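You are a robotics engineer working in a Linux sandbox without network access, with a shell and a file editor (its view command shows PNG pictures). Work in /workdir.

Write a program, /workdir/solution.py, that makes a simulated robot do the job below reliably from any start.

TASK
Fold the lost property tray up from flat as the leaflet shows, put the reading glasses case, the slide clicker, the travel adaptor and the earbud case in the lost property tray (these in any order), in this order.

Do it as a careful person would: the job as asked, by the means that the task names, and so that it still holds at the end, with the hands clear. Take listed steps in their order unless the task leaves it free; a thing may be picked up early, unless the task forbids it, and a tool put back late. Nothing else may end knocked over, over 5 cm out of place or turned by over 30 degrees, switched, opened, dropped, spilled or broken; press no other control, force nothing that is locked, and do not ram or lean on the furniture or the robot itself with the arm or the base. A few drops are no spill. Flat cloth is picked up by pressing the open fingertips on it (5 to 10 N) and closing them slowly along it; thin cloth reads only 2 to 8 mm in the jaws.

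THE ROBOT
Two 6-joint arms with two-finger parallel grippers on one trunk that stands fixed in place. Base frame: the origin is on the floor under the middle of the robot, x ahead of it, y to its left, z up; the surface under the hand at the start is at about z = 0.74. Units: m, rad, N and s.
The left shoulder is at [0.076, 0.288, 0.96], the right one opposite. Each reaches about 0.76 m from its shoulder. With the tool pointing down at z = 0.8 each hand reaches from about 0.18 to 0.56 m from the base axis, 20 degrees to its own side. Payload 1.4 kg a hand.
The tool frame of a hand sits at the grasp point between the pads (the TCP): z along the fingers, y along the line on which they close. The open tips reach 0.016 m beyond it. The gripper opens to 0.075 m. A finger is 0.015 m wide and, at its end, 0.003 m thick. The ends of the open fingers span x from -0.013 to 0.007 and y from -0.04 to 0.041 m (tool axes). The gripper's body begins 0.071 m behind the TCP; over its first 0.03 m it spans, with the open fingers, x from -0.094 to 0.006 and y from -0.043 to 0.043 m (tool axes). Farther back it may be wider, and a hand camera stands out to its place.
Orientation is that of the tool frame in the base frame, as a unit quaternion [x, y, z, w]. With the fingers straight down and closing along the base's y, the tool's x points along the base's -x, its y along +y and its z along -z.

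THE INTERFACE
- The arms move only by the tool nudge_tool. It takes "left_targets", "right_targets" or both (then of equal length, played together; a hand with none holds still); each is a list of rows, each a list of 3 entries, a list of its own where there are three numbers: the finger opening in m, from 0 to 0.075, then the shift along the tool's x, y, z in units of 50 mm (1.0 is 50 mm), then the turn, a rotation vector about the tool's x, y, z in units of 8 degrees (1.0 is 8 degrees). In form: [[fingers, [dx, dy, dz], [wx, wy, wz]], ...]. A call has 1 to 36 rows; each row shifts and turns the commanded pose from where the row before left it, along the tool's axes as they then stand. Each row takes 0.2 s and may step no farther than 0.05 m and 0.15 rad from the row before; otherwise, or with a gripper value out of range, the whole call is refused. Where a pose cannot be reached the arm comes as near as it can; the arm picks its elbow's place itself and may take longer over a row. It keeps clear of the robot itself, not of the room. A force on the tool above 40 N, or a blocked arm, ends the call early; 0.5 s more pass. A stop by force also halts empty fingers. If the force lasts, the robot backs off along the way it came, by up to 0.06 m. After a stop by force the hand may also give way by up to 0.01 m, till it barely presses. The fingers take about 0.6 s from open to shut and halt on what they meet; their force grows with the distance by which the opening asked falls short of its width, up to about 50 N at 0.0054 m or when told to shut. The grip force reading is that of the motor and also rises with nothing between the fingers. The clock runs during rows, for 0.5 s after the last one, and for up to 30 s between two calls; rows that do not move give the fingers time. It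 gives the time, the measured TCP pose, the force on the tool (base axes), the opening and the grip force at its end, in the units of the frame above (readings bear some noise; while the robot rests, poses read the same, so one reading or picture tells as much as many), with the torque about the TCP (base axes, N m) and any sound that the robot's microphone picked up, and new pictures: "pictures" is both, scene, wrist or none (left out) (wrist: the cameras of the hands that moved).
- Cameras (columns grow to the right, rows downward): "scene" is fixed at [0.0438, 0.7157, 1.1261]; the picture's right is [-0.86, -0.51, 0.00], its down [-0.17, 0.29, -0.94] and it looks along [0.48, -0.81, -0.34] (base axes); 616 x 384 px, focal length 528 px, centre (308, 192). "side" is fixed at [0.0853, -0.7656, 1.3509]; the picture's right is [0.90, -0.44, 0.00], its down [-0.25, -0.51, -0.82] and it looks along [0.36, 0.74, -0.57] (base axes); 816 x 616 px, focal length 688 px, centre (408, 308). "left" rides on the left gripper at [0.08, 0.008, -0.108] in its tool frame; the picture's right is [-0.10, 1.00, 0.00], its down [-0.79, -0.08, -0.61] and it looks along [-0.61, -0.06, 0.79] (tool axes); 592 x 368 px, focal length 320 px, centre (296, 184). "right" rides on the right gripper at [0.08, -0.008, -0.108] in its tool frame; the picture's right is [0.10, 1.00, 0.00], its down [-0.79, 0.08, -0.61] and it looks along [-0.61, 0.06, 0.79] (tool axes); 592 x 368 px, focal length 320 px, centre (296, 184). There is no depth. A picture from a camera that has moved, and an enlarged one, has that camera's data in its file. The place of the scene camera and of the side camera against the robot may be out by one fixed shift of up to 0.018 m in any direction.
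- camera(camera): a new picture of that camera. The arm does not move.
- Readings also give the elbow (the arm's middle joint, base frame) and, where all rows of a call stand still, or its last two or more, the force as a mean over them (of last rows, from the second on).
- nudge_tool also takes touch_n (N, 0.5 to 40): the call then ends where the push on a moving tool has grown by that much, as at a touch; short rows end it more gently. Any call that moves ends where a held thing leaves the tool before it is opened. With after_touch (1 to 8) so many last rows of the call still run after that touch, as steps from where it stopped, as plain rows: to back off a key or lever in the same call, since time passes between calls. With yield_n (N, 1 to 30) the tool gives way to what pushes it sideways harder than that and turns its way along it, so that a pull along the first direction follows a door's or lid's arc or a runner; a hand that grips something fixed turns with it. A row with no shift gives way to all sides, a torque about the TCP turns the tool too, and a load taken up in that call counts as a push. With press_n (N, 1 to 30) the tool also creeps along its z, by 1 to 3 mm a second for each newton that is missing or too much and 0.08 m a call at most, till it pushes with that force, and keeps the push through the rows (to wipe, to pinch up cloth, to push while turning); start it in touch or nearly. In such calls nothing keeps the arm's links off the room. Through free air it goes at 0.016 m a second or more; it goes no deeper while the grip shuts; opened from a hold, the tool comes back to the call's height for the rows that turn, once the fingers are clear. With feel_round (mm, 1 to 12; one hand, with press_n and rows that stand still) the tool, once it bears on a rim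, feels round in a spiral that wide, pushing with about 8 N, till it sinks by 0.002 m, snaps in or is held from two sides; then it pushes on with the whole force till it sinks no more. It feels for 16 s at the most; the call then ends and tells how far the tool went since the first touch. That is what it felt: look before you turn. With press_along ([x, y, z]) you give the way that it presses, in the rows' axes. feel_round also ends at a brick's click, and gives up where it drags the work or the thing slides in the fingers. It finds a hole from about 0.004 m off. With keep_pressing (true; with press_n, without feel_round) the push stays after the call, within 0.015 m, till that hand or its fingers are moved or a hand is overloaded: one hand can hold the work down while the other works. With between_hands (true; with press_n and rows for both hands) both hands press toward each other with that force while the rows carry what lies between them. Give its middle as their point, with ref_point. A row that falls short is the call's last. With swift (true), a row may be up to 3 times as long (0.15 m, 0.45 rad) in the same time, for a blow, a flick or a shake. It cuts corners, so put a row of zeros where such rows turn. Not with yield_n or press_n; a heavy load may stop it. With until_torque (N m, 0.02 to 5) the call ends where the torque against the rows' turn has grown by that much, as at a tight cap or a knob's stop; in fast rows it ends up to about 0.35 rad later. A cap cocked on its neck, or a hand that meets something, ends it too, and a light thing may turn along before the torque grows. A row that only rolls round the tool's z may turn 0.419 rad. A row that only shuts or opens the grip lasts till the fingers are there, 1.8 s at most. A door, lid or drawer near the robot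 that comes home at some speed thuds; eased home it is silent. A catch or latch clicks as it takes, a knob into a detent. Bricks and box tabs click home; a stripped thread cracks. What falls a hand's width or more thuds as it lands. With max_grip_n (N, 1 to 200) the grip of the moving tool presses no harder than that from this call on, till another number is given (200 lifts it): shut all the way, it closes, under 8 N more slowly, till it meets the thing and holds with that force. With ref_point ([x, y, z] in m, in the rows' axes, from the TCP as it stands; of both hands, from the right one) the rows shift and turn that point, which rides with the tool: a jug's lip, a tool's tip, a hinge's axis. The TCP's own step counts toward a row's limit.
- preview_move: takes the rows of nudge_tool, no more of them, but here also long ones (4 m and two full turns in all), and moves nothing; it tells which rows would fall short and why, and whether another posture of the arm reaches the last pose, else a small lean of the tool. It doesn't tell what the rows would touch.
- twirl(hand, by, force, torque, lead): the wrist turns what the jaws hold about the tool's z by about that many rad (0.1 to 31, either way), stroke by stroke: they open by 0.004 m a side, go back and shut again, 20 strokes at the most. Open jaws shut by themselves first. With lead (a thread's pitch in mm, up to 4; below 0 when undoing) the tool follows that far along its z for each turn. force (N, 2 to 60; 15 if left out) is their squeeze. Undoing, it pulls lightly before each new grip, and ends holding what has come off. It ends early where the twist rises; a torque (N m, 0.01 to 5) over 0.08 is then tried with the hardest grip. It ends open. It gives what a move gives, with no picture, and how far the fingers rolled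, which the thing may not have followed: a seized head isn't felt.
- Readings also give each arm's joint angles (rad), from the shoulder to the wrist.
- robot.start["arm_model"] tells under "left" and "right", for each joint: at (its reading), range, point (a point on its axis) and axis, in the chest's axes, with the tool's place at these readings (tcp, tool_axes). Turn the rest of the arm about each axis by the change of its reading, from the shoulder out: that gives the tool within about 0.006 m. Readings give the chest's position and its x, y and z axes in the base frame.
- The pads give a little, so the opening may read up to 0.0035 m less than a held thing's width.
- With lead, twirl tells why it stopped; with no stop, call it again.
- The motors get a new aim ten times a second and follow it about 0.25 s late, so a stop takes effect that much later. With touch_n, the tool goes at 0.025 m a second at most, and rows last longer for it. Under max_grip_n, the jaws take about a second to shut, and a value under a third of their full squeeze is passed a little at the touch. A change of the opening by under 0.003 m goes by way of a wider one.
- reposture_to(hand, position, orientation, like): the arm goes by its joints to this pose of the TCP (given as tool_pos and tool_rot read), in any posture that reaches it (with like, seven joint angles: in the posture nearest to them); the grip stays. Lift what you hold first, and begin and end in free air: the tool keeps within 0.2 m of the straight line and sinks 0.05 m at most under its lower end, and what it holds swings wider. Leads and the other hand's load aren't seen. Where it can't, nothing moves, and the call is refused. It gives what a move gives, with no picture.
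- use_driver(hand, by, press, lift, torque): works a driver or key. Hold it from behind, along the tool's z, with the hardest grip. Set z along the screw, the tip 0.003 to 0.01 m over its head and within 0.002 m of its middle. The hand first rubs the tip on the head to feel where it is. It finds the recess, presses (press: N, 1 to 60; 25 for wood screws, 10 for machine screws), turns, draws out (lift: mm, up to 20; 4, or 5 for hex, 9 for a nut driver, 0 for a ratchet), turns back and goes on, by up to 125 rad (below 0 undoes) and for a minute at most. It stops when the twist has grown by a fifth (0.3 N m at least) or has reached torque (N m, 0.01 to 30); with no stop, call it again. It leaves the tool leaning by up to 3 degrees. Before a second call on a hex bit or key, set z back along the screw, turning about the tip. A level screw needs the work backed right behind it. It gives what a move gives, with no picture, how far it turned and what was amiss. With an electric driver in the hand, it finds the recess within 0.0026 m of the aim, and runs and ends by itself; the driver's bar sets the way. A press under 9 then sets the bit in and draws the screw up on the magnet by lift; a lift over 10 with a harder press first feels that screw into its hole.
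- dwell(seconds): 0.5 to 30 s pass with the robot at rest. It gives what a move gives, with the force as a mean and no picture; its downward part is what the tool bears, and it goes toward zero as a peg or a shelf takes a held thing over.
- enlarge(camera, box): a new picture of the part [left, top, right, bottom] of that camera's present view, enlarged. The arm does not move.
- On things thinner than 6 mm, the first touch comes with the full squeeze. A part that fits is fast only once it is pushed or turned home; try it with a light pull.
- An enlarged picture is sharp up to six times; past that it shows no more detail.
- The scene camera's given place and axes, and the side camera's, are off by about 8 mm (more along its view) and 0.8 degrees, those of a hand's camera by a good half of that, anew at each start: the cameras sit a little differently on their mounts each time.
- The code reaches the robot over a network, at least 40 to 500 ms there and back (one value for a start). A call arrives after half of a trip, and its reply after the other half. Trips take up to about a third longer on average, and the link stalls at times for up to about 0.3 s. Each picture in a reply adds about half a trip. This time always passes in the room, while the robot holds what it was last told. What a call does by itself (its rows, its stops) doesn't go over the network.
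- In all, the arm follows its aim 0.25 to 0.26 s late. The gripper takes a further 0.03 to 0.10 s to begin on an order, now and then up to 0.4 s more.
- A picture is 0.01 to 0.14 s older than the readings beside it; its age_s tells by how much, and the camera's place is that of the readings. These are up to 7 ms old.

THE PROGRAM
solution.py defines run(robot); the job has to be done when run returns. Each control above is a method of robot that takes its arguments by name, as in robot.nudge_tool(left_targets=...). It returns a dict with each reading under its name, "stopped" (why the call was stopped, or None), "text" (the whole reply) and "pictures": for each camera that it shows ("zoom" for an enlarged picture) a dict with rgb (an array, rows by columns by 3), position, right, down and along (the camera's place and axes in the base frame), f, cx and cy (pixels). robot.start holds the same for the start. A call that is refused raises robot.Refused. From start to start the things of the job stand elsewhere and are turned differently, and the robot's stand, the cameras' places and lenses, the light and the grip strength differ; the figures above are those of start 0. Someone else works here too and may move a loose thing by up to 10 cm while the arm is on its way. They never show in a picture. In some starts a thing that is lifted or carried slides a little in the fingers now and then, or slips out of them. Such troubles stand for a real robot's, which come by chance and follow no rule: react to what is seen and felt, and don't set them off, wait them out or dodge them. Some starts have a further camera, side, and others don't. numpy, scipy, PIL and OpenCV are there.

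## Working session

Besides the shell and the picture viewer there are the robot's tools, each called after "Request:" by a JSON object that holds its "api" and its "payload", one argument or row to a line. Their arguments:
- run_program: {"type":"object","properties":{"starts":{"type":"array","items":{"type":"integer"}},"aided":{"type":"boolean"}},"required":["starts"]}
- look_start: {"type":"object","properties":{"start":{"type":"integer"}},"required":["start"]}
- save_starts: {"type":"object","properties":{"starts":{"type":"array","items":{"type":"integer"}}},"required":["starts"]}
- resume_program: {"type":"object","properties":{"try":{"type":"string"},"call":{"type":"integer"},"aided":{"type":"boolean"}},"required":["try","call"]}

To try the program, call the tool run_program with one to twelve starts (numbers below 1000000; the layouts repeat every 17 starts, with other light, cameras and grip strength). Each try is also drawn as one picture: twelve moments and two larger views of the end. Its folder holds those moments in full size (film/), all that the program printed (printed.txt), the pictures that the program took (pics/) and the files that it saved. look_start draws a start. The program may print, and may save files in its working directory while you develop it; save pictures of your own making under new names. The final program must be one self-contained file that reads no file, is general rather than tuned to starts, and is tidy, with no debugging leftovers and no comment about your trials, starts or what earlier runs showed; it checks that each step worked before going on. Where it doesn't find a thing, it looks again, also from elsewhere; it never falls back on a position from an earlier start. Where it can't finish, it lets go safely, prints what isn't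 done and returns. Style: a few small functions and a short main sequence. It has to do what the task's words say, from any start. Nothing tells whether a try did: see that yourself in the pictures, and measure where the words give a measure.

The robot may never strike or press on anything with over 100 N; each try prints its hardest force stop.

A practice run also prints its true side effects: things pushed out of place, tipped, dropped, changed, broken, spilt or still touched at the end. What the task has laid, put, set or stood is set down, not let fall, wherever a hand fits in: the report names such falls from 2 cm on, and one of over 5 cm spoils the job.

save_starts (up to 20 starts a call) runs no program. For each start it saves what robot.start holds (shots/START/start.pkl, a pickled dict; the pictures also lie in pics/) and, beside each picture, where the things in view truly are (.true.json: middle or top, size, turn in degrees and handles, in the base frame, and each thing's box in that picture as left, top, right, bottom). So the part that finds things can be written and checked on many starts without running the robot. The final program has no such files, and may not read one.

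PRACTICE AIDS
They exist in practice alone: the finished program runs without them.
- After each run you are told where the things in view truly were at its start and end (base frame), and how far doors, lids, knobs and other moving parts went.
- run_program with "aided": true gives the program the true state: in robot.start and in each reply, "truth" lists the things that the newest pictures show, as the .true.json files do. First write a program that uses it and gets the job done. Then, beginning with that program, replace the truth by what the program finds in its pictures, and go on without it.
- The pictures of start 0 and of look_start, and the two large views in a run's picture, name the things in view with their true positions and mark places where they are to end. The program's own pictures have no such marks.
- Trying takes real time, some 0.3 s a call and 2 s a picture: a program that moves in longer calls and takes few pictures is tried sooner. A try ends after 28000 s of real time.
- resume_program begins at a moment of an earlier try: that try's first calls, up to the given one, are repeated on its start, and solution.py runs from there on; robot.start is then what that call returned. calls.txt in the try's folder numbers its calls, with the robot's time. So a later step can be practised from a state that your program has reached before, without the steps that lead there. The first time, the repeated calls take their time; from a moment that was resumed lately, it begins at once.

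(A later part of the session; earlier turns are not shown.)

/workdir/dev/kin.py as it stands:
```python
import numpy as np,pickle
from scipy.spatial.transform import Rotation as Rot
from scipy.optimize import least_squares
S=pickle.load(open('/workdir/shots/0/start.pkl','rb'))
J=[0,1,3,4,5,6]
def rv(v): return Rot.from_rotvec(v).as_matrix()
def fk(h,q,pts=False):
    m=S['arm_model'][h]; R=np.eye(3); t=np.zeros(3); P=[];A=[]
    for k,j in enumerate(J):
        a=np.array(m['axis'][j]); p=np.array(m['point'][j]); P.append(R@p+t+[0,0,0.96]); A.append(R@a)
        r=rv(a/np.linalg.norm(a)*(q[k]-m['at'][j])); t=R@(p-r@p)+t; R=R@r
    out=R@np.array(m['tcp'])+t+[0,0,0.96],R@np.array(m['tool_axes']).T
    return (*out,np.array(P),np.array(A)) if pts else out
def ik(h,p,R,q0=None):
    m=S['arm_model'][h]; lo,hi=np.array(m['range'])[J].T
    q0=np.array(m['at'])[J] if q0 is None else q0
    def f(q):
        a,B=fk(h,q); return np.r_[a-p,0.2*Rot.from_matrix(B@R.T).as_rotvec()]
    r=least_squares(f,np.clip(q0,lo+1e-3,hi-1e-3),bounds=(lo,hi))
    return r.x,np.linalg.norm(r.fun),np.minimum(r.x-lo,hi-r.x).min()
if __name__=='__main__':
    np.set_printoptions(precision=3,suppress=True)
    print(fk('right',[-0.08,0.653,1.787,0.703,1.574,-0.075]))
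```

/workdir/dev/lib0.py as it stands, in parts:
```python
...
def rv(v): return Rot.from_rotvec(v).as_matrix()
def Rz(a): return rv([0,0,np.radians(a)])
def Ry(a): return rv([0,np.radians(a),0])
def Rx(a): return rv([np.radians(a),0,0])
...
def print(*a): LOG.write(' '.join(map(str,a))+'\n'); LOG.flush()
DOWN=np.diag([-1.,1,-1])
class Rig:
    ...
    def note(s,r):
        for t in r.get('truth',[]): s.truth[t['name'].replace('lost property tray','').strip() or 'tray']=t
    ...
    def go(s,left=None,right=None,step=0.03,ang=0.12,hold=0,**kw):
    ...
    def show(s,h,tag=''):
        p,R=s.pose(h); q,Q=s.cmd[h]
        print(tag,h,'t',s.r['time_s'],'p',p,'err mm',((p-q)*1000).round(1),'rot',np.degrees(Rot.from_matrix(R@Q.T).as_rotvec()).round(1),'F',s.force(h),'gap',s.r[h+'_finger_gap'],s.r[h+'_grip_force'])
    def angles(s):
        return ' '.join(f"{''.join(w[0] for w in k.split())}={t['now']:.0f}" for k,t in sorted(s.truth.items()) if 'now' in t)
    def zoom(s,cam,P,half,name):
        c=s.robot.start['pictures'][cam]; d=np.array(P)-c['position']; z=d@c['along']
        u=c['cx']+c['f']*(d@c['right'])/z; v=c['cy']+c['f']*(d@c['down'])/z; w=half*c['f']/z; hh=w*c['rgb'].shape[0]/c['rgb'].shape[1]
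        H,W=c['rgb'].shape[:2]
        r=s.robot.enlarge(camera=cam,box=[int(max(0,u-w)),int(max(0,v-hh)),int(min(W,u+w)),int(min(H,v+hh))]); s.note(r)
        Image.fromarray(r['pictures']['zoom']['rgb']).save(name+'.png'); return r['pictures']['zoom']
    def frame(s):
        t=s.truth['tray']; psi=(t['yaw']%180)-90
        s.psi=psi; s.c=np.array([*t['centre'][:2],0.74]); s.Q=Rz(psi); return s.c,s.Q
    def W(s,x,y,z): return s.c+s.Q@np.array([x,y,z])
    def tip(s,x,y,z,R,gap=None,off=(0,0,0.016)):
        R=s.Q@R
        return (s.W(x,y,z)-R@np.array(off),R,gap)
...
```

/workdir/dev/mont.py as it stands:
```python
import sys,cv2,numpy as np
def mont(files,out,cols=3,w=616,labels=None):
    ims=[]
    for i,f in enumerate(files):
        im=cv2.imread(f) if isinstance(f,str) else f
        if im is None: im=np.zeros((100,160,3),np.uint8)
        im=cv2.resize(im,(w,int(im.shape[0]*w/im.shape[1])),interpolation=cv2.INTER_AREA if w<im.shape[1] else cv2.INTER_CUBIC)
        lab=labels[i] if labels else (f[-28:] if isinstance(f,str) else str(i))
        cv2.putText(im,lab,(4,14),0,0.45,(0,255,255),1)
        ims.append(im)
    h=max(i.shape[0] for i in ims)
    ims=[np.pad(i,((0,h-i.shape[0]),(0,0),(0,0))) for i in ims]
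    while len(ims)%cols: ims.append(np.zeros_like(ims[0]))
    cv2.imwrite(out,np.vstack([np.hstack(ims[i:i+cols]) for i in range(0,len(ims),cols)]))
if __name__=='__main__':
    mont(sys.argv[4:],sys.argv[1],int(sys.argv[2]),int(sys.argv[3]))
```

```bash
cd /workdir; R=$(ls -d runs/* | tail -1); cat $R/log.txt | cut -c1-200; python3 dev/mont.py dev/m1.png 3 616 $R/z*.png
```

```text
TXT ['right hand out of reach, approached as far as the arm can: row 4 (row 4: joint 4 at its end (1 is at the shoulder); short by 0.016 m and 0.0 rad)']
 left t 3.6 p [0.392  0.0767 0.8043] err mm [ 0.7 -1.7 28.3] rot [-0.2 -0.5 -0.2] F [ 2.6 -1.6  2.4] gap 0.0001 43.5
 right t 3.6 p [ 0.4983 -0.0799  0.8115] err mm [-62.6  -7.9  35.5] rot [ 0.5 -1.  -0.2] F [-3.8 -2.   0.8] gap 0.0 45.9
0.01 left t 5.0 p [0.391  0.0786 0.7953] err mm [-0.3  0.2 29.3] rot [ 0.  -0.2 -0. ] F [-1.9  1.   0.3] gap 0.0001 43.5
 right t 5.0 p [ 0.4967 -0.0806  0.8041] err mm [-64.2  -8.6  38.1] rot [ 0.1 -0.2 -0.2] F [-0.6 -0.3  0. ] gap 0.0 45.6
0.005 left t 6.5 p [0.3922 0.0784 0.7907] err mm [ 0.9 -0.  29.7] rot [-0.1 -0.4 -0. ] F [ 0.4 -0.7  1.2] gap 0.0001 43.5
 right t 6.5 p [ 0.4939 -0.0812  0.793 ] err mm [-67.   -9.2  32. ] rot [-0.   0.2 -0.2] F [-8.  -3.1 -0.6] gap 0.0 46.2
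0 left t 8.0 p [0.3919 0.078  0.785 ] err mm [ 0.6 -0.4 29. ] rot [-0.1 -0.4 -0. ] F [ 0.2 -0.5  1.5] gap 0.0001 43.1
 right t 8.0 p [ 0.4985 -0.0797  0.7931] err mm [-62.4  -7.7  37.1] rot [ 0.4 -0.6 -0.2] F [-3.5 -0.8  0.2] gap 0.0 46.0
-0.005 left t 9.4 p [0.3922 0.0777 0.7793] err mm [ 0.9 -0.7 28.3] rot [ 0.  -0.3 -0. ] F [-0.2  0.2  0.7] gap 0.0001 43.5
 right t 9.4 p [ 0.4951 -0.0811  0.7834] err mm [-65.8  -9.1  32.4] rot [-0.1  0.5 -0.1] F [ 5.4  2.4 -0.2] gap 0.0 46.2
-0.01 left t 10.9 p [0.3919 0.0776 0.775 ] err mm [ 0.6 -0.8 29. ] rot [-0.1 -0.4 -0. ] F [-0.1 -0.3  1.1] gap 0.0001 43.0
 right t 10.9 p [ 0.4992 -0.079   0.7842] err mm [-61.7  -7.   38.2] rot [ 0.3 -0.4 -0. ] F [ 1.5  0.2 -0.9] gap 0.0 46.3
-0.015 left t 12.4 p [0.3914 0.0776 0.7688] err mm [ 0.1 -0.8 27.8] rot [ 0.  -0.1 -0.1] F [-1.1  0.7 -0.1] gap 0.0001 43.3
 right t 12.4 p [ 0.4931 -0.0822  0.77  ] err mm [-67.8 -10.2  29. ] rot [-0.4  1.1 -0.1] F [ 3.6  2.5 -0.6] gap 0.0 45.9
0.14 right t 15.3 p [ 0.4841 -0.0849  0.7798] err mm [-66.8 -11.6  26.8] rot [-0.5  1.2  0.1] F [11.9  5.  -0.9] gap 0.0 45.3
bw=0 fw=0 lbe=0 lfe=0 liw=0 low=0 lwt=0 rbe=0 rfe=0 riw=0 row=0 rwt=0 [0.401, -0.001, 0.741]
0.13 right t 16.7 p [ 0.4754 -0.0866  0.7841] err mm [-65.6 -12.1  31.1] rot [-0.3  0.8  0.1] F [ 4.   1.4 -0.4] gap 0.0 45.7
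bw=0 fw=0 lbe=0 lfe=0 liw=0 low=0 lwt=0 rbe=0 rfe=0 riw=0 row=0 rwt=0 [0.401, -0.001, 0.741]
0.125 right t 17.9 p [ 0.4718 -0.0864  0.7836] err mm [-64.2 -11.3  30.6] rot [-0.3  0.8  0.1] F [ 4.   1.6 -0.6] gap 0.0 46.5
bw=0 fw=0 lbe=0 lfe=0 liw=0 low=0 lwt=0 rbe=0 rfe=0 riw=0 row=0 rwt=0 [0.401, -0.001, 0.741]
(0.125, 0.005) right t 19.6 p [ 0.4718 -0.0856  0.7892] err mm [-64.2 -10.5  28.2] rot [-0.1  0.6  0.1] F [ 0.9 -0.1 -0.8] gap 0.0 45.8
bw=0 fw=0 lbe=0 lfe=0 liw=0 low=0 lwt=0 rbe=0 rfe=0 riw=0 row=0 rwt=0 [0.401, -0.001, 0.741]
(0.124, 0.01) right t 21.1 p [ 0.4717 -0.085   0.795 ] err mm [-63.3  -9.8  29. ] rot [-0.   0.3  0.1] F [ 2.5  0.8 -1.8] gap 0.0 46.0
bw=0 fw=0 lbe=0 lfe=0 liw=0 low=0 lwt=0 rbe=0 rfe=0 riw=0 row=0 rwt=0 [0.401, -0.001, 0.741]
(0.12, 0.018) right t 22.5 p [ 0.468  -0.0863  0.8031] err mm [-63.1 -10.6  29.1] rot [-0.   0.3  0.1] F [ 4.7  1.1 -0.8] gap 0.0 45.8
bw=0 fw=0 lbe=0 lfe=0 liw=0 low=0 lwt=0 rbe=0 rfe=0 riw=0 row=0 rwt=0 [0.401, -0.001, 0.741]
(0.11, 0.025) right t 24.4 p [ 0.4563 -0.0887  0.811 ] err mm [-64.8 -11.8  30. ] rot [-0.3  0.7  0.1] F [4.5 1.6 0.4] gap 0.0 46.8
bw=0 fw=0 lbe=0 lfe=0 liw=0 low=0 lwt=0 rbe=0 rfe=0 riw=0 row=0 rwt=0 [0.401, -0.001, 0.741]
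(0.095, 0.03) right t 26.2 p [ 0.4418 -0.0894  0.8167] err mm [-64.5 -10.6  30.7] rot [-0.3  0.8  0.1] F [3.  1.4 0.4] gap 0.0 45.9
bw=0 fw=0 lbe=0 lfe=0 liw=0 low=0 lwt=0 rbe=0 rfe=0 riw=0 row=0 rwt=0 [0.401, -0.001, 0.741]
(0.082, 0.03) right t 27.8 p [ 0.4287 -0.0907  0.8169] err mm [-64.7 -10.4  30.9] rot [-0.3  0.8  0.1] F [ 2.8  2.1 -1.2] gap 0.0 46.1
bw=0 fw=0 lbe=0 lfe=0 liw=0 low=0 lwt=0 rbe=0 rfe=0 riw=0 row=0 rwt=0 [0.401, -0.001, 0.741]
bw=0 fw=0 lbe=0 lfe=0 liw=0 low=0 lwt=0 rbe=0 rfe=0 riw=0 row=0 rwt=0
bw=0 fw=0 lbe=0 lfe=0 liw=0 low=0 lwt=0 rbe=0 rfe=0 riw=0 row=0 rwt=0
bw=0 fw=0 lbe=0 lfe=0 liw=0 low=0 lwt=0 rbe=0 rfe=0 riw=0 row=0 rwt=0
bw=0 fw=0 lbe=0 lfe=0 liw=0 low=0 lwt=0 rbe=0 rfe=0 riw=0 row=0 rwt=0
```

View /workdir/dev/m1.png

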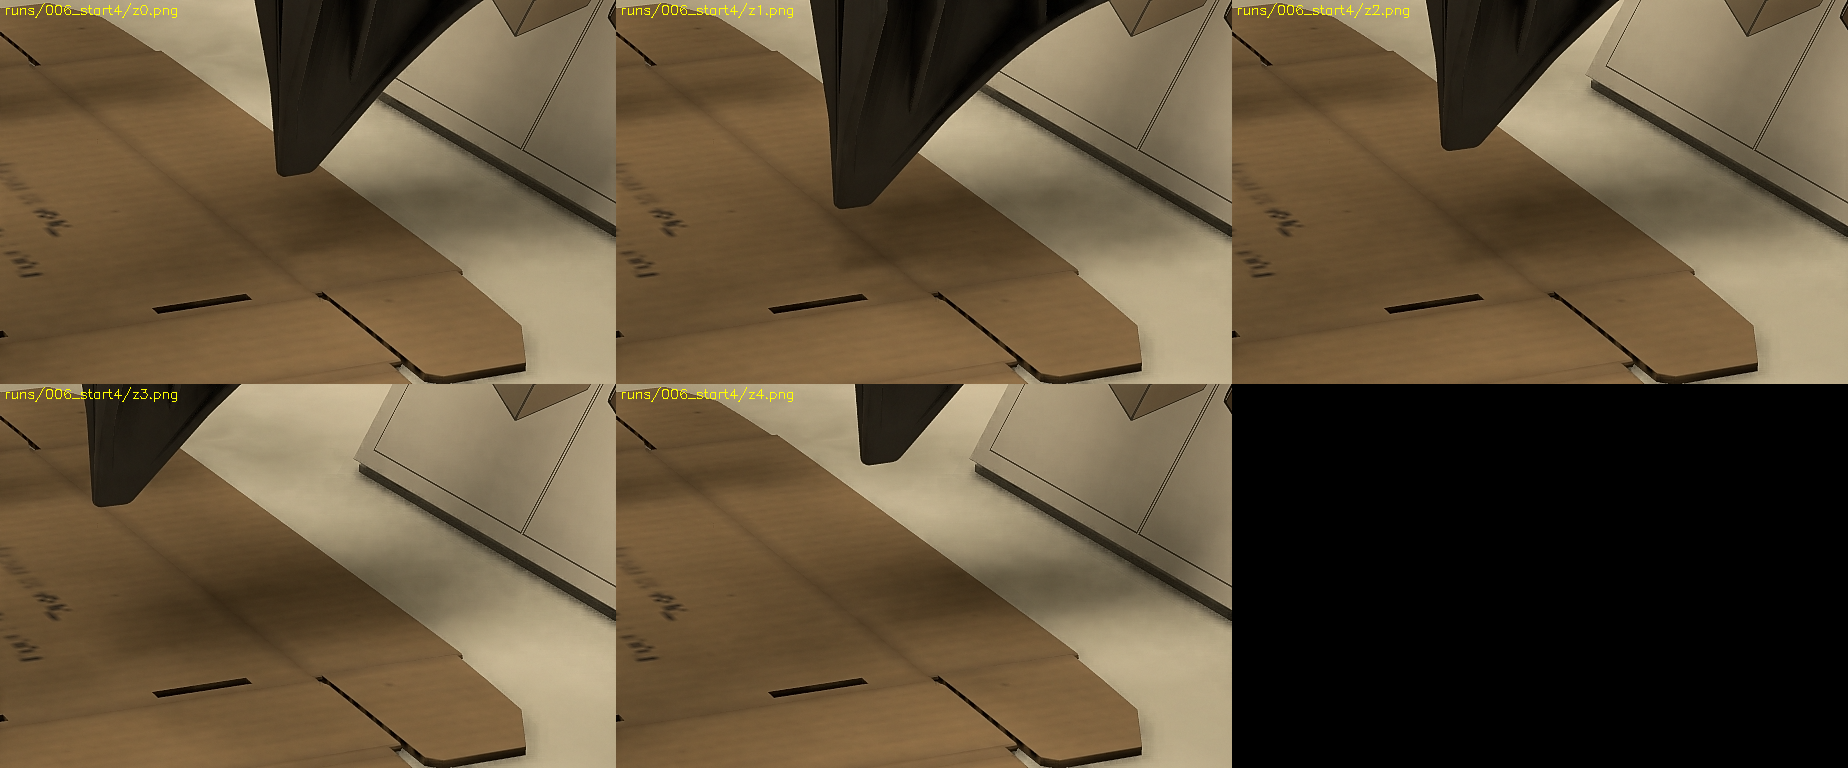

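```bash
cd /workdir; cat > dev/dry.py <<'E'
"""kinematic dry run of solution.py: python3 dev/dry.py START"""
import sys,json,glob,pickle,os; sys.path.insert(0,'/workdir/dev')
from kin import *
class Fake:
    class Refused(Exception): pass
    def __init__(s,n):
        s.start=pickle.load(open(f'/workdir/shots/{n}/start.pkl','rb')); T={}
        for f in glob.glob(f'/workdir/shots/{n}/pics/*.true.json'):
            for t in json.load(open(f))['things']: T[t['name']]=t
        s.start['truth']=list(T.values()); s.r=dict(s.start); s.n=0
        s.P={h:(np.array(s.r[h+'_tool_pos']),Rot.from_quat(s.r[h+'_tool_rot']).as_matrix()) for h in('left','right')}
        s.q={h:np.array(s.r[h+'_joint angles'])[J] for h in s.P}
    def nudge_tool(s,**kw):
        s.n+=1; bad=[]; n=max(len(kw.get(h+'_targets',[])) for h in s.P); dmin=9
        for i in range(n):
            for h in s.P:
                if h+'_targets' not in kw: continue
                g,d,w=kw[h+'_targets'][i]; p,R=s.P[h]
                p=p+R@np.array(d)*0.05; R=R@rv(np.array(w)*np.radians(8)); s.P[h]=p,R
                if np.any(d) or np.any(w):
                    s.q[h],e,m=ik(h,p,R,s.q[h])
                    if e>1e-3 or m<0.03: bad.append((h,i,round(e,3),round(m,2),s.q[h].round(2).tolist()))
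                s.r[h+'_tool_pos']=list(p); s.r[h+'_tool_rot']=list(Rot.from_matrix(R).as_quat()); s.r[h+'_finger_gap']=g
                s.r[h+'_joint angles']=list(np.insert(s.q[h],2,0))
            A=[]
            for h in s.P:
                p,R,P,_=fk(h,s.q[h],True)
                loc=np.array([[0,0,0],[-0.02,0,-0.07],[-0.07,0,-0.07],[-0.044,0,-0.11],[-0.044,0,-0.16],[0.08,0,-0.108]])
                A.append((np.vstack([p+loc@R.T,P[3],P[4]]),np.array([0.01,0.045,0.045,0.035,0.04,0.02,0.05,0.05])))
            D=np.linalg.norm(A[0][0][:,None]-A[1][0][None],axis=2)-A[0][1][:,None]-A[1][1][None]; dmin=min(dmin,D.min())
        if bad: print('call',s.n,'REACH',bad[0],len(bad))
        if dmin<0.05: print('call',s.n,'CLOSE',round(dmin,3))
        s.r['text']=''; return dict(s.r)
    def __getattr__(s,k):
        def f(**kw):
            s.n+=1; r=dict(s.r); r['pictures']=dict(s.start['pictures'],zoom=s.start['pictures']['scene']); r['text']=''; return r
        return f
src=open('/workdir/solution.py').read(); os.makedirs('/tmp/dry',exist_ok=True); os.chdir('/tmp/dry')
G={}; exec(src,G); G['run'](Fake(int(sys.argv[1]))); print('dry done')
E
cat > dev/e2.py <<'E'
def run(robot):
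    g=Rig(robot); g.frame(); Y=0.09; H=-0.09
    g.go(right=g.tip(0,H,0.12,DOWN,0.0),left=g.tip(0.03,Y,0.12,DOWN,0.0))
    g.go(right=g.tip(0,H,0.02,DOWN),left=g.tip(0.148,Y,0.02,DOWN),hold=2)
    for z in (0.0,-0.01):
        g.go(right=g.tip(0,H,z,DOWN),left=g.tip(0.148,Y,z,DOWN),hold=3); g.show('left',z); g.show('right')
    g.go(right=g.tip(0,H,-0.018,DOWN),left=g.tip(0.148,Y,-0.005,DOWN),hold=2)
    Z=lambda n:g.zoom('scene',g.W(0.1,Y,0.02),0.1,n)
    Z('z0')
    for x in (0.135,0.125):
        g.go(left=g.tip(x,Y,-0.005,DOWN),hold=2,step=0.005); g.show('left',x); print(g.angles(),g.truth['tray']['centre'])
    Z('z1')
    for x,z in ((0.125,0.005),(0.124,0.01),(0.12,0.018),(0.11,0.025),(0.095,0.03),(0.082,0.03)):
        g.go(left=g.tip(x,Y,z,DOWN),hold=2,step=0.005); g.show('left',(x,z)); print(g.angles(),g.truth['tray']['centre'])
        if z==0.018: Z('z2')
    Z('z3')
    g.go(left=g.tip(0.135,Y,0.03,DOWN),hold=2,step=0.01); print(g.angles())
    for i in range(3):
        g.note(robot.dwell(seconds=4)); print(g.angles())
    Z('z4')
E
cat dev/lib0.py dev/e2.py > solution.py; python3 dev/dry.py 16
```

```text
call 1 CLOSE 0.043
call 2 CLOSE 0.05
dry done
```

Request:
{"api": "run_program", "payload": {
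  "starts": [16],
  "aided": true
}}

```text
start 16: the program ran to its end; ended at 36 s after 22 calls; force stops 0; side effects: lost tray is still touched; picture: runs/007_start16/film.png
truly, at the start (base frame, m): lost property tray middle [0.332, 0.038, 0.741], turned -92.0 degrees; reading glasses case middle [0.373, 0.377, 0.756], turned 9.0 degrees; lost property tray inside top [0.336, 0.038, 0.743], turned -92.0 degrees; slide clicker middle [0.569, -0.261, 0.75], turned 104.0 degrees; travel adaptor middle [0.297, -0.318, 0.759], turned 51.0 degrees; earbud case middle [0.242, 0.392, 0.752], turned -98.0 degrees; lost property tray left outer wall middle [0.338, 0.188, 0.741], turned to 0.0 degrees (shut 90.0, open 0.0); lost property tray left wall top middle [0.339, 0.218, 0.741], turned to 0.0 degrees (shut 90.0, open 0.0); lost property tray left inner wall middle [0.34, 0.247, 0.741], turned to 0.0 degrees (shut 90.0, open 0.0); lost property tray left back ear middle [0.44, 0.188, 0.741], turned to 0.0 degrees (shut 90.0, open 0.0); lost property tray left front ear middle [0.236, 0.196, 0.741], turned to 0.0 degrees (shut 90.0, open 0.0); lost property tray right front ear middle [0.224, -0.112, 0.741], turned to 0.0 degrees (shut 90.0, open 0.0); lost property tray right outer wall middle [0.326, -0.112, 0.741], turned to 0.0 degrees (shut 90.0, open 0.0); lost property tray front wall middle [0.229, 0.042, 0.741], turned to 0.0 degrees (shut 90.0, open 0.0); lost property tray right wall top middle [0.325, -0.142, 0.741], turned to 0.0 degrees (shut 90.0, open 0.0); lost property tray back wall middle [0.435, 0.034, 0.741], turned to 0.0 degrees (shut 90.0, open 0.0)
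truly, at the end (base frame, m): lost property tray middle [0.332, 0.038, 0.741], turned -92.0 degrees; reading glasses case middle [0.373, 0.377, 0.756], turned 9.0 degrees; lost property tray inside top [0.336, 0.038, 0.743], turned -92.0 degrees; slide clicker middle [0.569, -0.261, 0.75], turned 104.0 degrees; travel adaptor middle [0.297, -0.318, 0.759], turned 51.0 degrees; earbud case middle [0.242, 0.392, 0.752], turned -98.0 degrees; lost property tray right outer wall middle [0.326, -0.112, 0.741], turned to 0.0 degrees (shut 90.0, open 0.0); lost property tray left back ear middle [0.439, 0.189, 0.742], turned to -0.0 degrees (shut 90.0, open 0.0); lost property tray right wall top middle [0.325, -0.141, 0.742], turned to -0.0 degrees (shut 90.0, open 0.0); lost property tray back wall middle [0.435, 0.034, 0.742], turned to 0.0 degrees (shut 90.0, open 0.0); lost property tray right front ear middle [0.224, -0.112, 0.741], turned to 0.0 degrees (shut 90.0, open 0.0); lost property tray right inner wall middle [0.324, -0.171, 0.742], turned to -0.0 degrees (shut 90.0, open 0.0); lost property tray right back ear middle [0.428, -0.12, 0.742], turned to 0.0 degrees (shut 90.0, open 0.0); lost property tray front wall middle [0.229, 0.042, 0.741], turned to 0.0 degrees (shut 90.0, open 0.0); lost property tray left outer wall middle [0.337, 0.188, 0.741], turned to 0.0 degrees (shut 90.0, open 0.0); lost property tray left wall top middle [0.339, 0.218, 0.742], turned to -0.0 degrees (shut 90.0, open 0.0)
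truly, parts that move: lost property tray left outer wall turns from 90 (shut) to 0 (open) degrees: 0 at the start, 0 to 0 on the way, 0 at the end; lost property tray left wall top turns from 90 (shut) to 0 (open) degrees: 0 at the start, 0 to 0 on the way, -0 at the end; lost property tray left inner wall turns from 90 (shut) to 0 (open) degrees: 0 at the start, 0 to 0 on the way, 0 at the end; lost property tray left back ear turns from 90 (shut) to 0 (open) degrees: 0 at the start, 0 to 0 on the way, -0 at the end; lost property tray left front ear turns from 90 (shut) to 0 (open) degrees: 0 at the start, 0 to 0 on the way, 0 at the end; lost property tray right front ear turns from 90 (shut) to 0 (open) degrees: 0 at the start, 0 to 0 on the way, 0 at the end; lost property tray right outer wall turns from 90 (shut) to 0 (open) degrees: 0 at the start, 0 to 0 on the way, 0 at the end; lost property tray front wall turns from 90 (shut) to 0 (open) degrees: 0 at the start, 0 to 0 on the way, 0 at the end
```

```bash
cd /workdir; R=$(ls -d runs/* | tail -1); cat $R/log.txt | cut -c1-200; python3 dev/mont.py dev/m1.png 3 500 $R/z*.png
```

```text
0.0 left t 4.9 p [0.4852 0.1227 0.7561] err mm [ 2.1 -0.1  0.1] rot [ 0.2 -0.   0.4] F [-0.9 -0.2  2.1] gap 0.0 45.1
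 right t 4.9 p [ 0.3285 -0.0521  0.7603] err mm [-0.4 -0.2  4.3] rot [ 0.2 -0.1  0.1] F [0.1 0.  2.2] gap 0.0002 45.6
-0.01 left t 6.2 p [0.4859 0.122  0.7553] err mm [ 2.8 -0.8  9.3] rot [ 0.1 -0.2  0.4] F [ 2.5 -1.   4. ] gap 0.0 45.7
 right t 6.2 p [ 0.3285 -0.0521  0.7599] err mm [-0.4 -0.2 13.9] rot [ 0.2 -0.  -0.1] F [-1.5 -0.6  8.5] gap 0.0002 45.2
0.135 left t 9.1 p [0.482  0.1207 0.7565] err mm [11.9 -2.5  5.5] rot [-0.8 -2.4  0.2] F [ 5.5 -1.6  1.8] gap 0.0 45.0
bw=0 fw=0 lbe=-0 lfe=0 liw=0 low=-0 lwt=-0 rbe=0 rfe=0 riw=-0 row=0 rwt=-0 [0.332, 0.038, 0.741]
0.125 left t 10.4 p [0.4781 0.1209 0.7568] err mm [18.  -2.7  5.8] rot [-1.2 -3.5  0.5] F [ 5.8 -0.9  1.2] gap 0.0 45.2
bw=0 fw=0 lbe=-0 lfe=0 liw=0 low=-0 lwt=-0 rbe=0 rfe=0 riw=-0 row=0 rwt=-0 [0.332, 0.038, 0.741]
(0.125, 0.005) left t 12.0 p [0.4712 0.1214 0.7586] err mm [11.1 -2.2 -2.4] rot [-0.6 -2.2  0.3] F [ 6.8 -2.4 -0.7] gap 0.0 45.2
bw=0 fw=0 lbe=-0 lfe=0 liw=0 low=0 lwt=-0 rbe=0 rfe=0 riw=-0 row=0 rwt=-0 [0.332, 0.038, 0.741]
(0.124, 0.01) left t 13.3 p [0.4601 0.1242 0.7624] err mm [ 1.   0.6 -3.6] rot [ 0.2 -0.   0.2] F [ 4.3 -1.  -1.7] gap 0.0 44.8
bw=0 fw=0 lbe=-0 lfe=0 liw=0 low=0 lwt=-0 rbe=0 rfe=0 riw=-0 row=0 rwt=-0 [0.332, 0.038, 0.741]
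(0.12, 0.018) left t 14.7 p [0.4561 0.1242 0.7712] err mm [ 1.   0.4 -2.8] rot [0.3 0.1 0.2] F [ 4.1 -1.1 -0.5] gap 0.0 44.9
bw=0 fw=0 lbe=-0 lfe=0 liw=0 low=0 lwt=-0 rbe=0 rfe=0 riw=-0 row=0 rwt=-0 [0.332, 0.038, 0.741]
(0.11, 0.025) left t 16.4 p [0.4431 0.1264 0.7781] err mm [-2.   2.3 -2.9] rot [0.6 0.7 0.2] F [ 4.5 -1.8 -0.2] gap 0.0 44.6
bw=0 fw=0 lbe=-0 lfe=0 liw=0 low=0 lwt=-0 rbe=0 rfe=0 riw=-0 row=0 rwt=-0 [0.332, 0.038, 0.741]
(0.095, 0.03) left t 18.2 p [0.4274 0.1259 0.7826] err mm [-2.7  1.3 -3.4] rot [0.6 0.7 0.1] F [ 2.4 -0.5 -0.5] gap 0.0 44.8
bw=0 fw=0 lbe=-0 lfe=0 liw=0 low=0 lwt=-0 rbe=0 rfe=0 riw=-0 row=0 rwt=-0 [0.332, 0.038, 0.741]
(0.082, 0.03) left t 19.8 p [0.4165 0.1271 0.7825] err mm [-0.6  2.  -3.5] rot [0.5 0.6 0.2] F [ 3.1 -1.7 -0.3] gap 0.0 45.1
bw=0 fw=0 lbe=-0 lfe=0 liw=0 low=0 lwt=-0 rbe=0 rfe=0 riw=-0 row=0 rwt=-0 [0.332, 0.038, 0.741]
bw=0 fw=0 lbe=-0 lfe=0 liw=0 low=0 lwt=-0 rbe=0 rfe=0 riw=-0 row=0 rwt=-0
bw=0 fw=0 lbe=-0 lfe=0 liw=0 low=0 lwt=-0 rbe=0 rfe=0 riw=-0 row=0 rwt=-0
bw=0 fw=0 lbe=-0 lfe=0 liw=0 low=0 lwt=-0 rbe=0 rfe=0 riw=-0 row=0 rwt=-0
bw=0 fw=0 lbe=-0 lfe=0 liw=0 low=0 lwt=-0 rbe=0 rfe=0 riw=-0 row=0 rwt=-0
```

View /workdir/dev/m1.png

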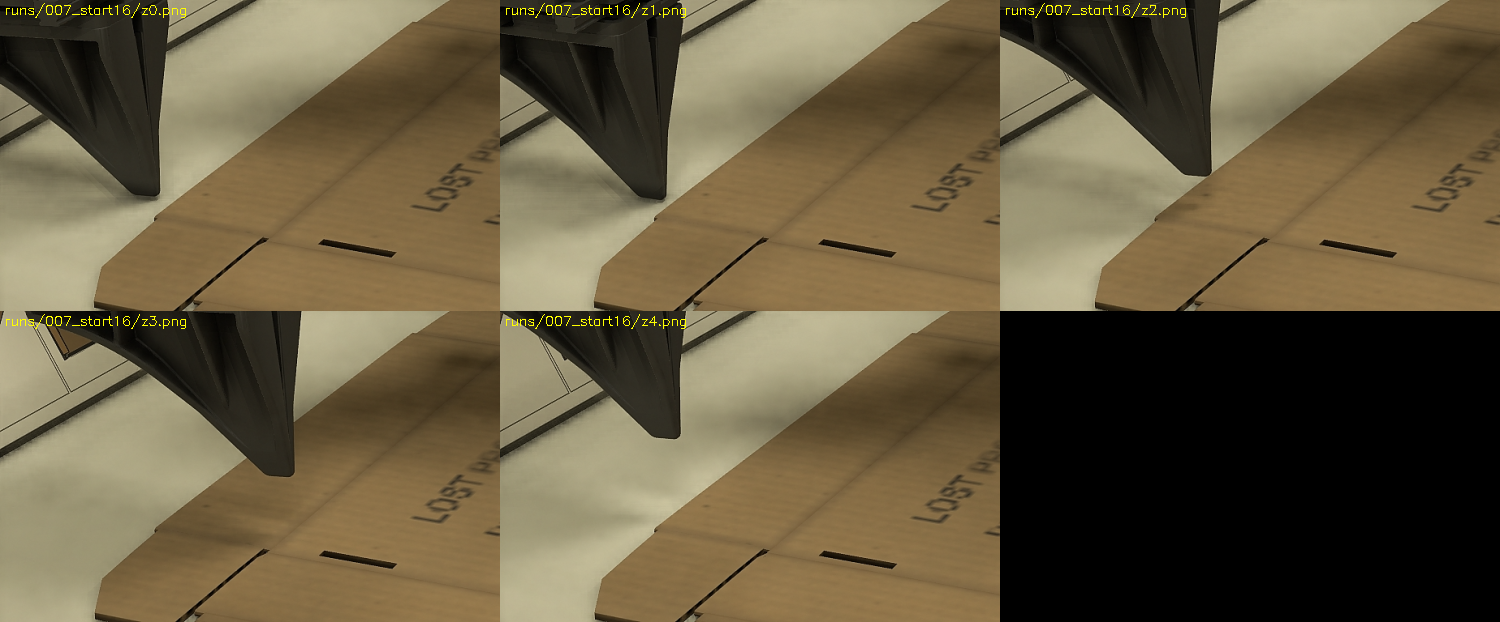

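```bash
cd /workdir; cat > dev/e2.py <<'E'
def run(robot):
    g=Rig(robot); g.frame(); Y=0.09; H=-0.09; R=Ry(8)@DOWN
    g.go(right=g.tip(0,H,0.12,DOWN,0.0),left=g.tip(0.03,Y,0.12,DOWN,0.0))
    g.go(right=g.tip(0,H,0.02,DOWN),left=g.tip(0.142,Y,0.02,R),hold=2)
    g.go(right=g.tip(0,H,-0.018,DOWN),left=g.tip(0.142,Y,-0.005,R),hold=2,step=0.01); g.show('left')
    Z=lambda n:g.zoom('scene',g.W(0.1,Y,0.02),0.1,n)
    def st(x,z,**k):
        g.go(left=g.tip(x,Y,z,R),hold=2,step=0.005); g.show('left',(x,z)); print('   ',g.angles(),g.truth['tray']['centre'])
    for x in (0.12,0.11): st(x,-0.004)
    Z('z0')
    for x,z in ((0.11,0.003),(0.11,0.01),(0.11,0.018),(0.105,0.025),(0.095,0.03),(0.082,0.03)):
        st(x,z)
        if z in(0.01,0.025): Z('z1%s'%z)
    Z('z3')
    for x in (0.07,0.06,0.05,0.04):
        st(x,0.035)
        g.go(left=g.tip(0.12,Y,0.035,R),hold=2,step=0.02); print('rel',g.angles())
        for i in range(2):
            g.note(robot.dwell(seconds=5)); print(g.angles())
    Z('z4')
E
sed -i "s/for k,t in sorted(s.truth.items()) if 'now' in t)/for k,t in sorted(s.truth.items()) if 'now' in t and abs(t['now'])>0.6)/" dev/lib0.py
cat dev/lib0.py dev/e2.py > solution.py; python3 dev/dry.py 16
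```

```text
call 1 CLOSE 0.043
dry done
```

Request:
{"api": "run_program", "payload": {
  "starts": [16],
  "aided": true
}}

```text
start 16: the program ran to its end; ended at 82 s after 32 calls; force stops 0; side effects: lost tray is still touched; picture: runs/008_start16/film.png
truly, at the start (base frame, m): lost property tray middle [0.332, 0.038, 0.741], turned -92.0 degrees; reading glasses case middle [0.373, 0.377, 0.756], turned 9.0 degrees; lost property tray inside top [0.336, 0.038, 0.743], turned -92.0 degrees; slide clicker middle [0.569, -0.261, 0.75], turned 104.0 degrees; travel adaptor middle [0.297, -0.318, 0.759], turned 51.0 degrees; earbud case middle [0.242, 0.392, 0.752], turned -98.0 degrees; lost property tray left outer wall middle [0.338, 0.188, 0.741], turned to 0.0 degrees (shut 90.0, open 0.0); lost property tray left wall top middle [0.339, 0.218, 0.741], turned to 0.0 degrees (shut 90.0, open 0.0); lost property tray left inner wall middle [0.34, 0.247, 0.741], turned to 0.0 degrees (shut 90.0, open 0.0); lost property tray left back ear middle [0.44, 0.188, 0.741], turned to 0.0 degrees (shut 90.0, open 0.0); lost property tray left front ear middle [0.236, 0.196, 0.741], turned to 0.0 degrees (shut 90.0, open 0.0); lost property tray right front ear middle [0.224, -0.112, 0.741], turned to 0.0 degrees (shut 90.0, open 0.0); lost property tray right outer wall middle [0.326, -0.112, 0.741], turned to 0.0 degrees (shut 90.0, open 0.0); lost property tray front wall middle [0.229, 0.042, 0.741], turned to 0.0 degrees (shut 90.0, open 0.0); lost property tray right wall top middle [0.325, -0.142, 0.741], turned to 0.0 degrees (shut 90.0, open 0.0); lost property tray back wall middle [0.435, 0.034, 0.741], turned to 0.0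 degrees (shut 90.0, open 0.0)
truly, at the end (base frame, m): lost property tray middle [0.338, 0.037, 0.741], turned -93.0 degrees; reading glasses case middle [0.373, 0.377, 0.756], turned 9.0 degrees; lost property tray inside top [0.342, 0.036, 0.743], turned -93.0 degrees; slide clicker middle [0.569, -0.261, 0.75], turned 104.0 degrees; travel adaptor middle [0.297, -0.318, 0.759], turned 51.0 degrees; earbud case middle [0.242, 0.392, 0.752], turned -98.0 degrees; lost property tray right outer wall middle [0.331, -0.113, 0.742], turned to 0.0 degrees (shut 90.0, open 0.0); lost property tray left back ear middle [0.448, 0.186, 0.742], turned to 0.8 degrees (shut 90.0, open 0.0); lost property tray right wall top middle [0.33, -0.143, 0.742], turned to -0.0 degrees (shut 90.0, open 0.0); lost property tray back wall middle [0.441, 0.032, 0.741], turned to 0.0 degrees (shut 90.0, open 0.0); lost property tray right front ear middle [0.229, -0.113, 0.742], turned to 0.0 degrees (shut 90.0, open 0.0); lost property tray right inner wall middle [0.328, -0.172, 0.742], turned to -0.0 degrees (shut 90.0, open 0.0); lost property tray front wall middle [0.235, 0.042, 0.742], turned to 0.1 degrees (shut 90.0, open 0.0); lost property tray left outer wall middle [0.346, 0.186, 0.741], turned to 0.0 degrees (shut 90.0, open 0.0); lost property tray right back ear middle [0.433, -0.122, 0.742], turned to 0.2 degrees (shut 90.0, open 0.0); lost property tray left wall top middle [0.347, 0.216, 0.742], turned to -0.0 degrees (shut 90.0, open 0.0)
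truly, parts that move: lost property tray left outer wall turns from 90 (shut) to 0 (open) degrees: 0 at the start, 0 to 0 on the way, 0 at the end; lost property tray left wall top turns from 90 (shut) to 0 (open) degrees: 0 at the start, 0 to 0 on the way, -0 at the end; lost property tray left inner wall turns from 90 (shut) to 0 (open) degrees: 0 at the start, 0 to 0 on the way, -0 at the end; lost property tray left back ear turns from 90 (shut) to 0 (open) degrees: 0 at the start, 0 to 0.9 on the way, 0.8 at the end; lost property tray left front ear turns from 90 (shut) to 0 (open) degrees: 0 at the start, 0 to 0 on the way, 0 at the end; lost property tray right front ear turns from 90 (shut) to 0 (open) degrees: 0 at the start, 0 to 0 on the way, 0 at the end; lost property tray right outer wall turns from 90 (shut) to 0 (open) degrees: 0 at the start, 0 to 0 on the way, 0 at the end; lost property tray front wall turns from 90 (shut) to 0 (open) degrees: 0 at the start, 0 to 0.1 on the way, 0.1 at the end
```

```bash
cd /workdir; R=$(ls -d runs/* | tail -1); cat $R/log.txt | cut -c1-200; python3 dev/mont.py dev/m1.png 3 500 $R/z*.png
```

```text
 left t 5.3 p [0.4841 0.1213 0.7564] err mm [ 4.8 -1.6  5.6] rot [-0.5 -1.8 -0. ] F [-17.9   5.4   2.4] gap 0.0 45.2
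(0.12, -0.004) left t 7.2 p [0.4675 0.1216 0.7569] err mm [10.2 -2.1  5.1] rot [-0.6 -2.  -0. ] F [16.  -5.   2.6] gap 0.0 45.7
    lbe=1 [0.339, 0.036, 0.741]
(0.11, -0.004) left t 8.6 p [0.4585 0.1237 0.7575] err mm [11.2 -0.3  5.7] rot [-0.6 -2.1  0.1] F [-7.4  3.7  1.6] gap 0.0 45.0
    lbe=1 [0.338, 0.036, 0.741]
(0.11, 0.003) left t 10.1 p [0.4485 0.1258 0.7579] err mm [ 1.2  1.8 -0.9] rot [ 0.1 -0.2 -0.1] F [-2.5  0.7  0.6] gap 0.0 45.6
    lbe=1 [0.338, 0.036, 0.741]
(0.11, 0.01) left t 11.5 p [0.4462 0.1273 0.7618] err mm [-1.1  3.3 -4. ] rot [ 0.3  0.1 -0.1] F [ 2.7 -0.3 -0.8] gap 0.0 45.2
    lbe=1 [0.338, 0.036, 0.741]
(0.11, 0.018) left t 13.0 p [0.4456 0.1277 0.7694] err mm [-1.7  3.7 -4.4] rot [ 0.4  0.4 -0.1] F [ 0.4  0.9 -0.8] gap 0.0 45.1
    lbe=1 [0.338, 0.036, 0.741]
(0.105, 0.025) left t 14.3 p [0.441  0.1273 0.778 ] err mm [-1.3  3.1 -2.8] rot [ 0.4  0.5 -0.1] F [ 4.1 -0.6 -0.5] gap 0.0 45.0
    lbe=1 [0.338, 0.036, 0.741]
(0.095, 0.03) left t 16.1 p [0.4309 0.1268 0.7832] err mm [-1.4  2.2 -2.6] rot [ 0.6  0.6 -0.1] F [ 4.7 -1.3 -0.3] gap 0.0 44.9
    lbe=1 [0.338, 0.036, 0.741]
(0.082, 0.03) left t 17.6 p [0.4189 0.1272 0.783 ] err mm [-0.4  2.2 -2.8] rot [ 0.6  0.5 -0.1] F [ 3.8 -0.2 -0.4] gap 0.0 45.1
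    lbe=1 [0.338, 0.036, 0.741]
(0.07, 0.035) left t 19.4 p [0.4068 0.1279 0.7891] err mm [-0.5  2.5 -1.7] rot [ 0.7  0.5 -0.2] F [ 3.6 -1.  -0.4] gap 0.0 44.8
    lbe=1 [0.338, 0.036, 0.741]
rel lbe=1
lbe=1
lbe=1
(0.06, 0.035) left t 35.4 p [0.396  0.1294 0.7881] err mm [-1.3  3.6 -2.7] rot [ 0.7  0.5 -0.2] F [ 4.3 -0.3 -0.5] gap 0.0 45.2
    lbe=1 [0.338, 0.036, 0.741]
rel lbe=1
lbe=1
lbe=1
(0.05, 0.035) left t 51.8 p [0.3857 0.1291 0.7886] err mm [-1.6  3.  -2.2] rot [ 0.5  0.4 -0.1] F [ 2.9  0.3 -1.1] gap 0.0 45.0
    lbe=1 [0.338, 0.037, 0.741]
rel lbe=1
lbe=1
lbe=1
(0.04, 0.035) left t 68.8 p [0.3747 0.1275 0.7875] err mm [-2.6  1.  -3.3] rot [ 0.5  0.4 -0.1] F [ 2.6 -0.9 -1.4] gap 0.0 45.3
    lbe=1 [0.338, 0.037, 0.741]
rel lbe=1
lbe=1
lbe=1
```

View /workdir/dev/m1.png

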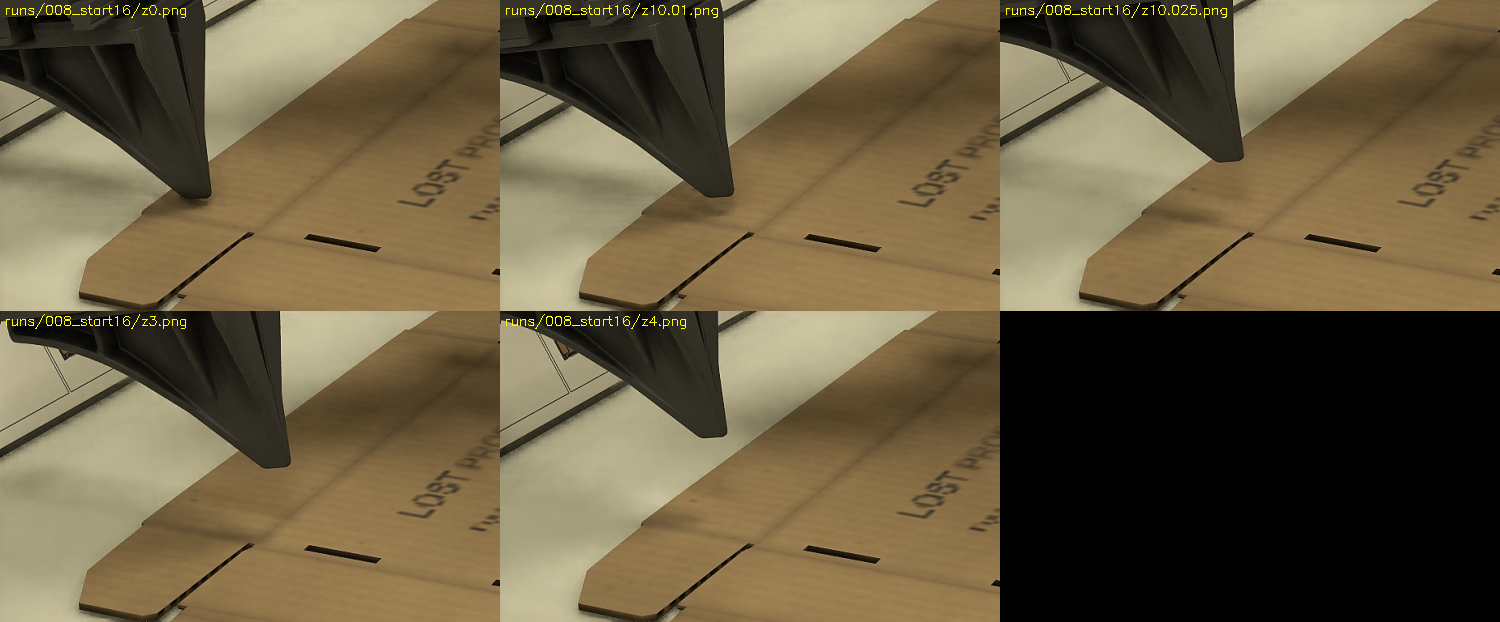

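```bash
cd /workdir; cat > dev/e4.py <<'E'
def run(robot):
    g=Rig(robot); g.frame(); data=[]
    park={'left':([0.25,0.42,0.95],DOWN,0.075),'right':([0.25,-0.42,0.95],DOWN,0.075)}
    g.go(**park)
    z=g.zoom('side',g.W(0,0,0),0.27,'z0'); z2=g.zoom('scene',g.W(0,0,0),0.27,'z1')
    z3=g.zoom('side',g.W(0,0.15,0),0.16,'z2')
    pickle.dump((z,z2,z3,g.truth),open('zoom.pkl','wb'))
    rng=np.random.default_rng(1)
    for h,sg in(('left',1),('right',-1)):
        base=np.array([0.06,0.3*sg])
        for k,(x,y,zz,yaw,pit,rol) in enumerate([(0,.1,.17,0,15,0),(0,.0,.17,0,25,0),(0,.1,.17,40,15,0),(0,.1,.17,80,15,0),(0,.05,.15,80,25,20),(0,.15,.12,80,0,-15),(0,.15,.12,40,0,0),
                (.05,.15,.1,0,10,0),(-.05,.15,.1,0,0,15),(-.05,.15,.12,-40,0,0),(-.03,.1,.15,-70,15,0),(0,.1,.06,-40,10,0),(0.03,.15,.05,0,0,0),(-0.03,.15,.05,40,20,0),(0,.1,.17,0,15,0)]):
            P=g.W(x,y*sg,zz); d=P[:2]-base; az=np.degrees(np.arctan2(d[1],d[0]))
            R=Rz(az)@Ry(-pit)@Rx(rol)@Rz(-az)@Rz(-sg*yaw)@DOWN
            r=g.go(**{h:(P,R,0.075 if k%3 else 0.0 if k%2 else 0.04)},hold=2,pictures='wrist')
            data.append((h,{k:v for k,v in r.items() if k!='truth'},g.cmd[h]))
        g.go(**{h:park[h]})
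    pickle.dump((data,g.truth,robot.start['arm_model']),open('cal.pkl','wb'))
E
cat dev/lib0.py dev/e4.py > solution.py; python3 dev/dry.py 7;  python3 dev/dry.py 16
```

```text
dry done
dry done
```

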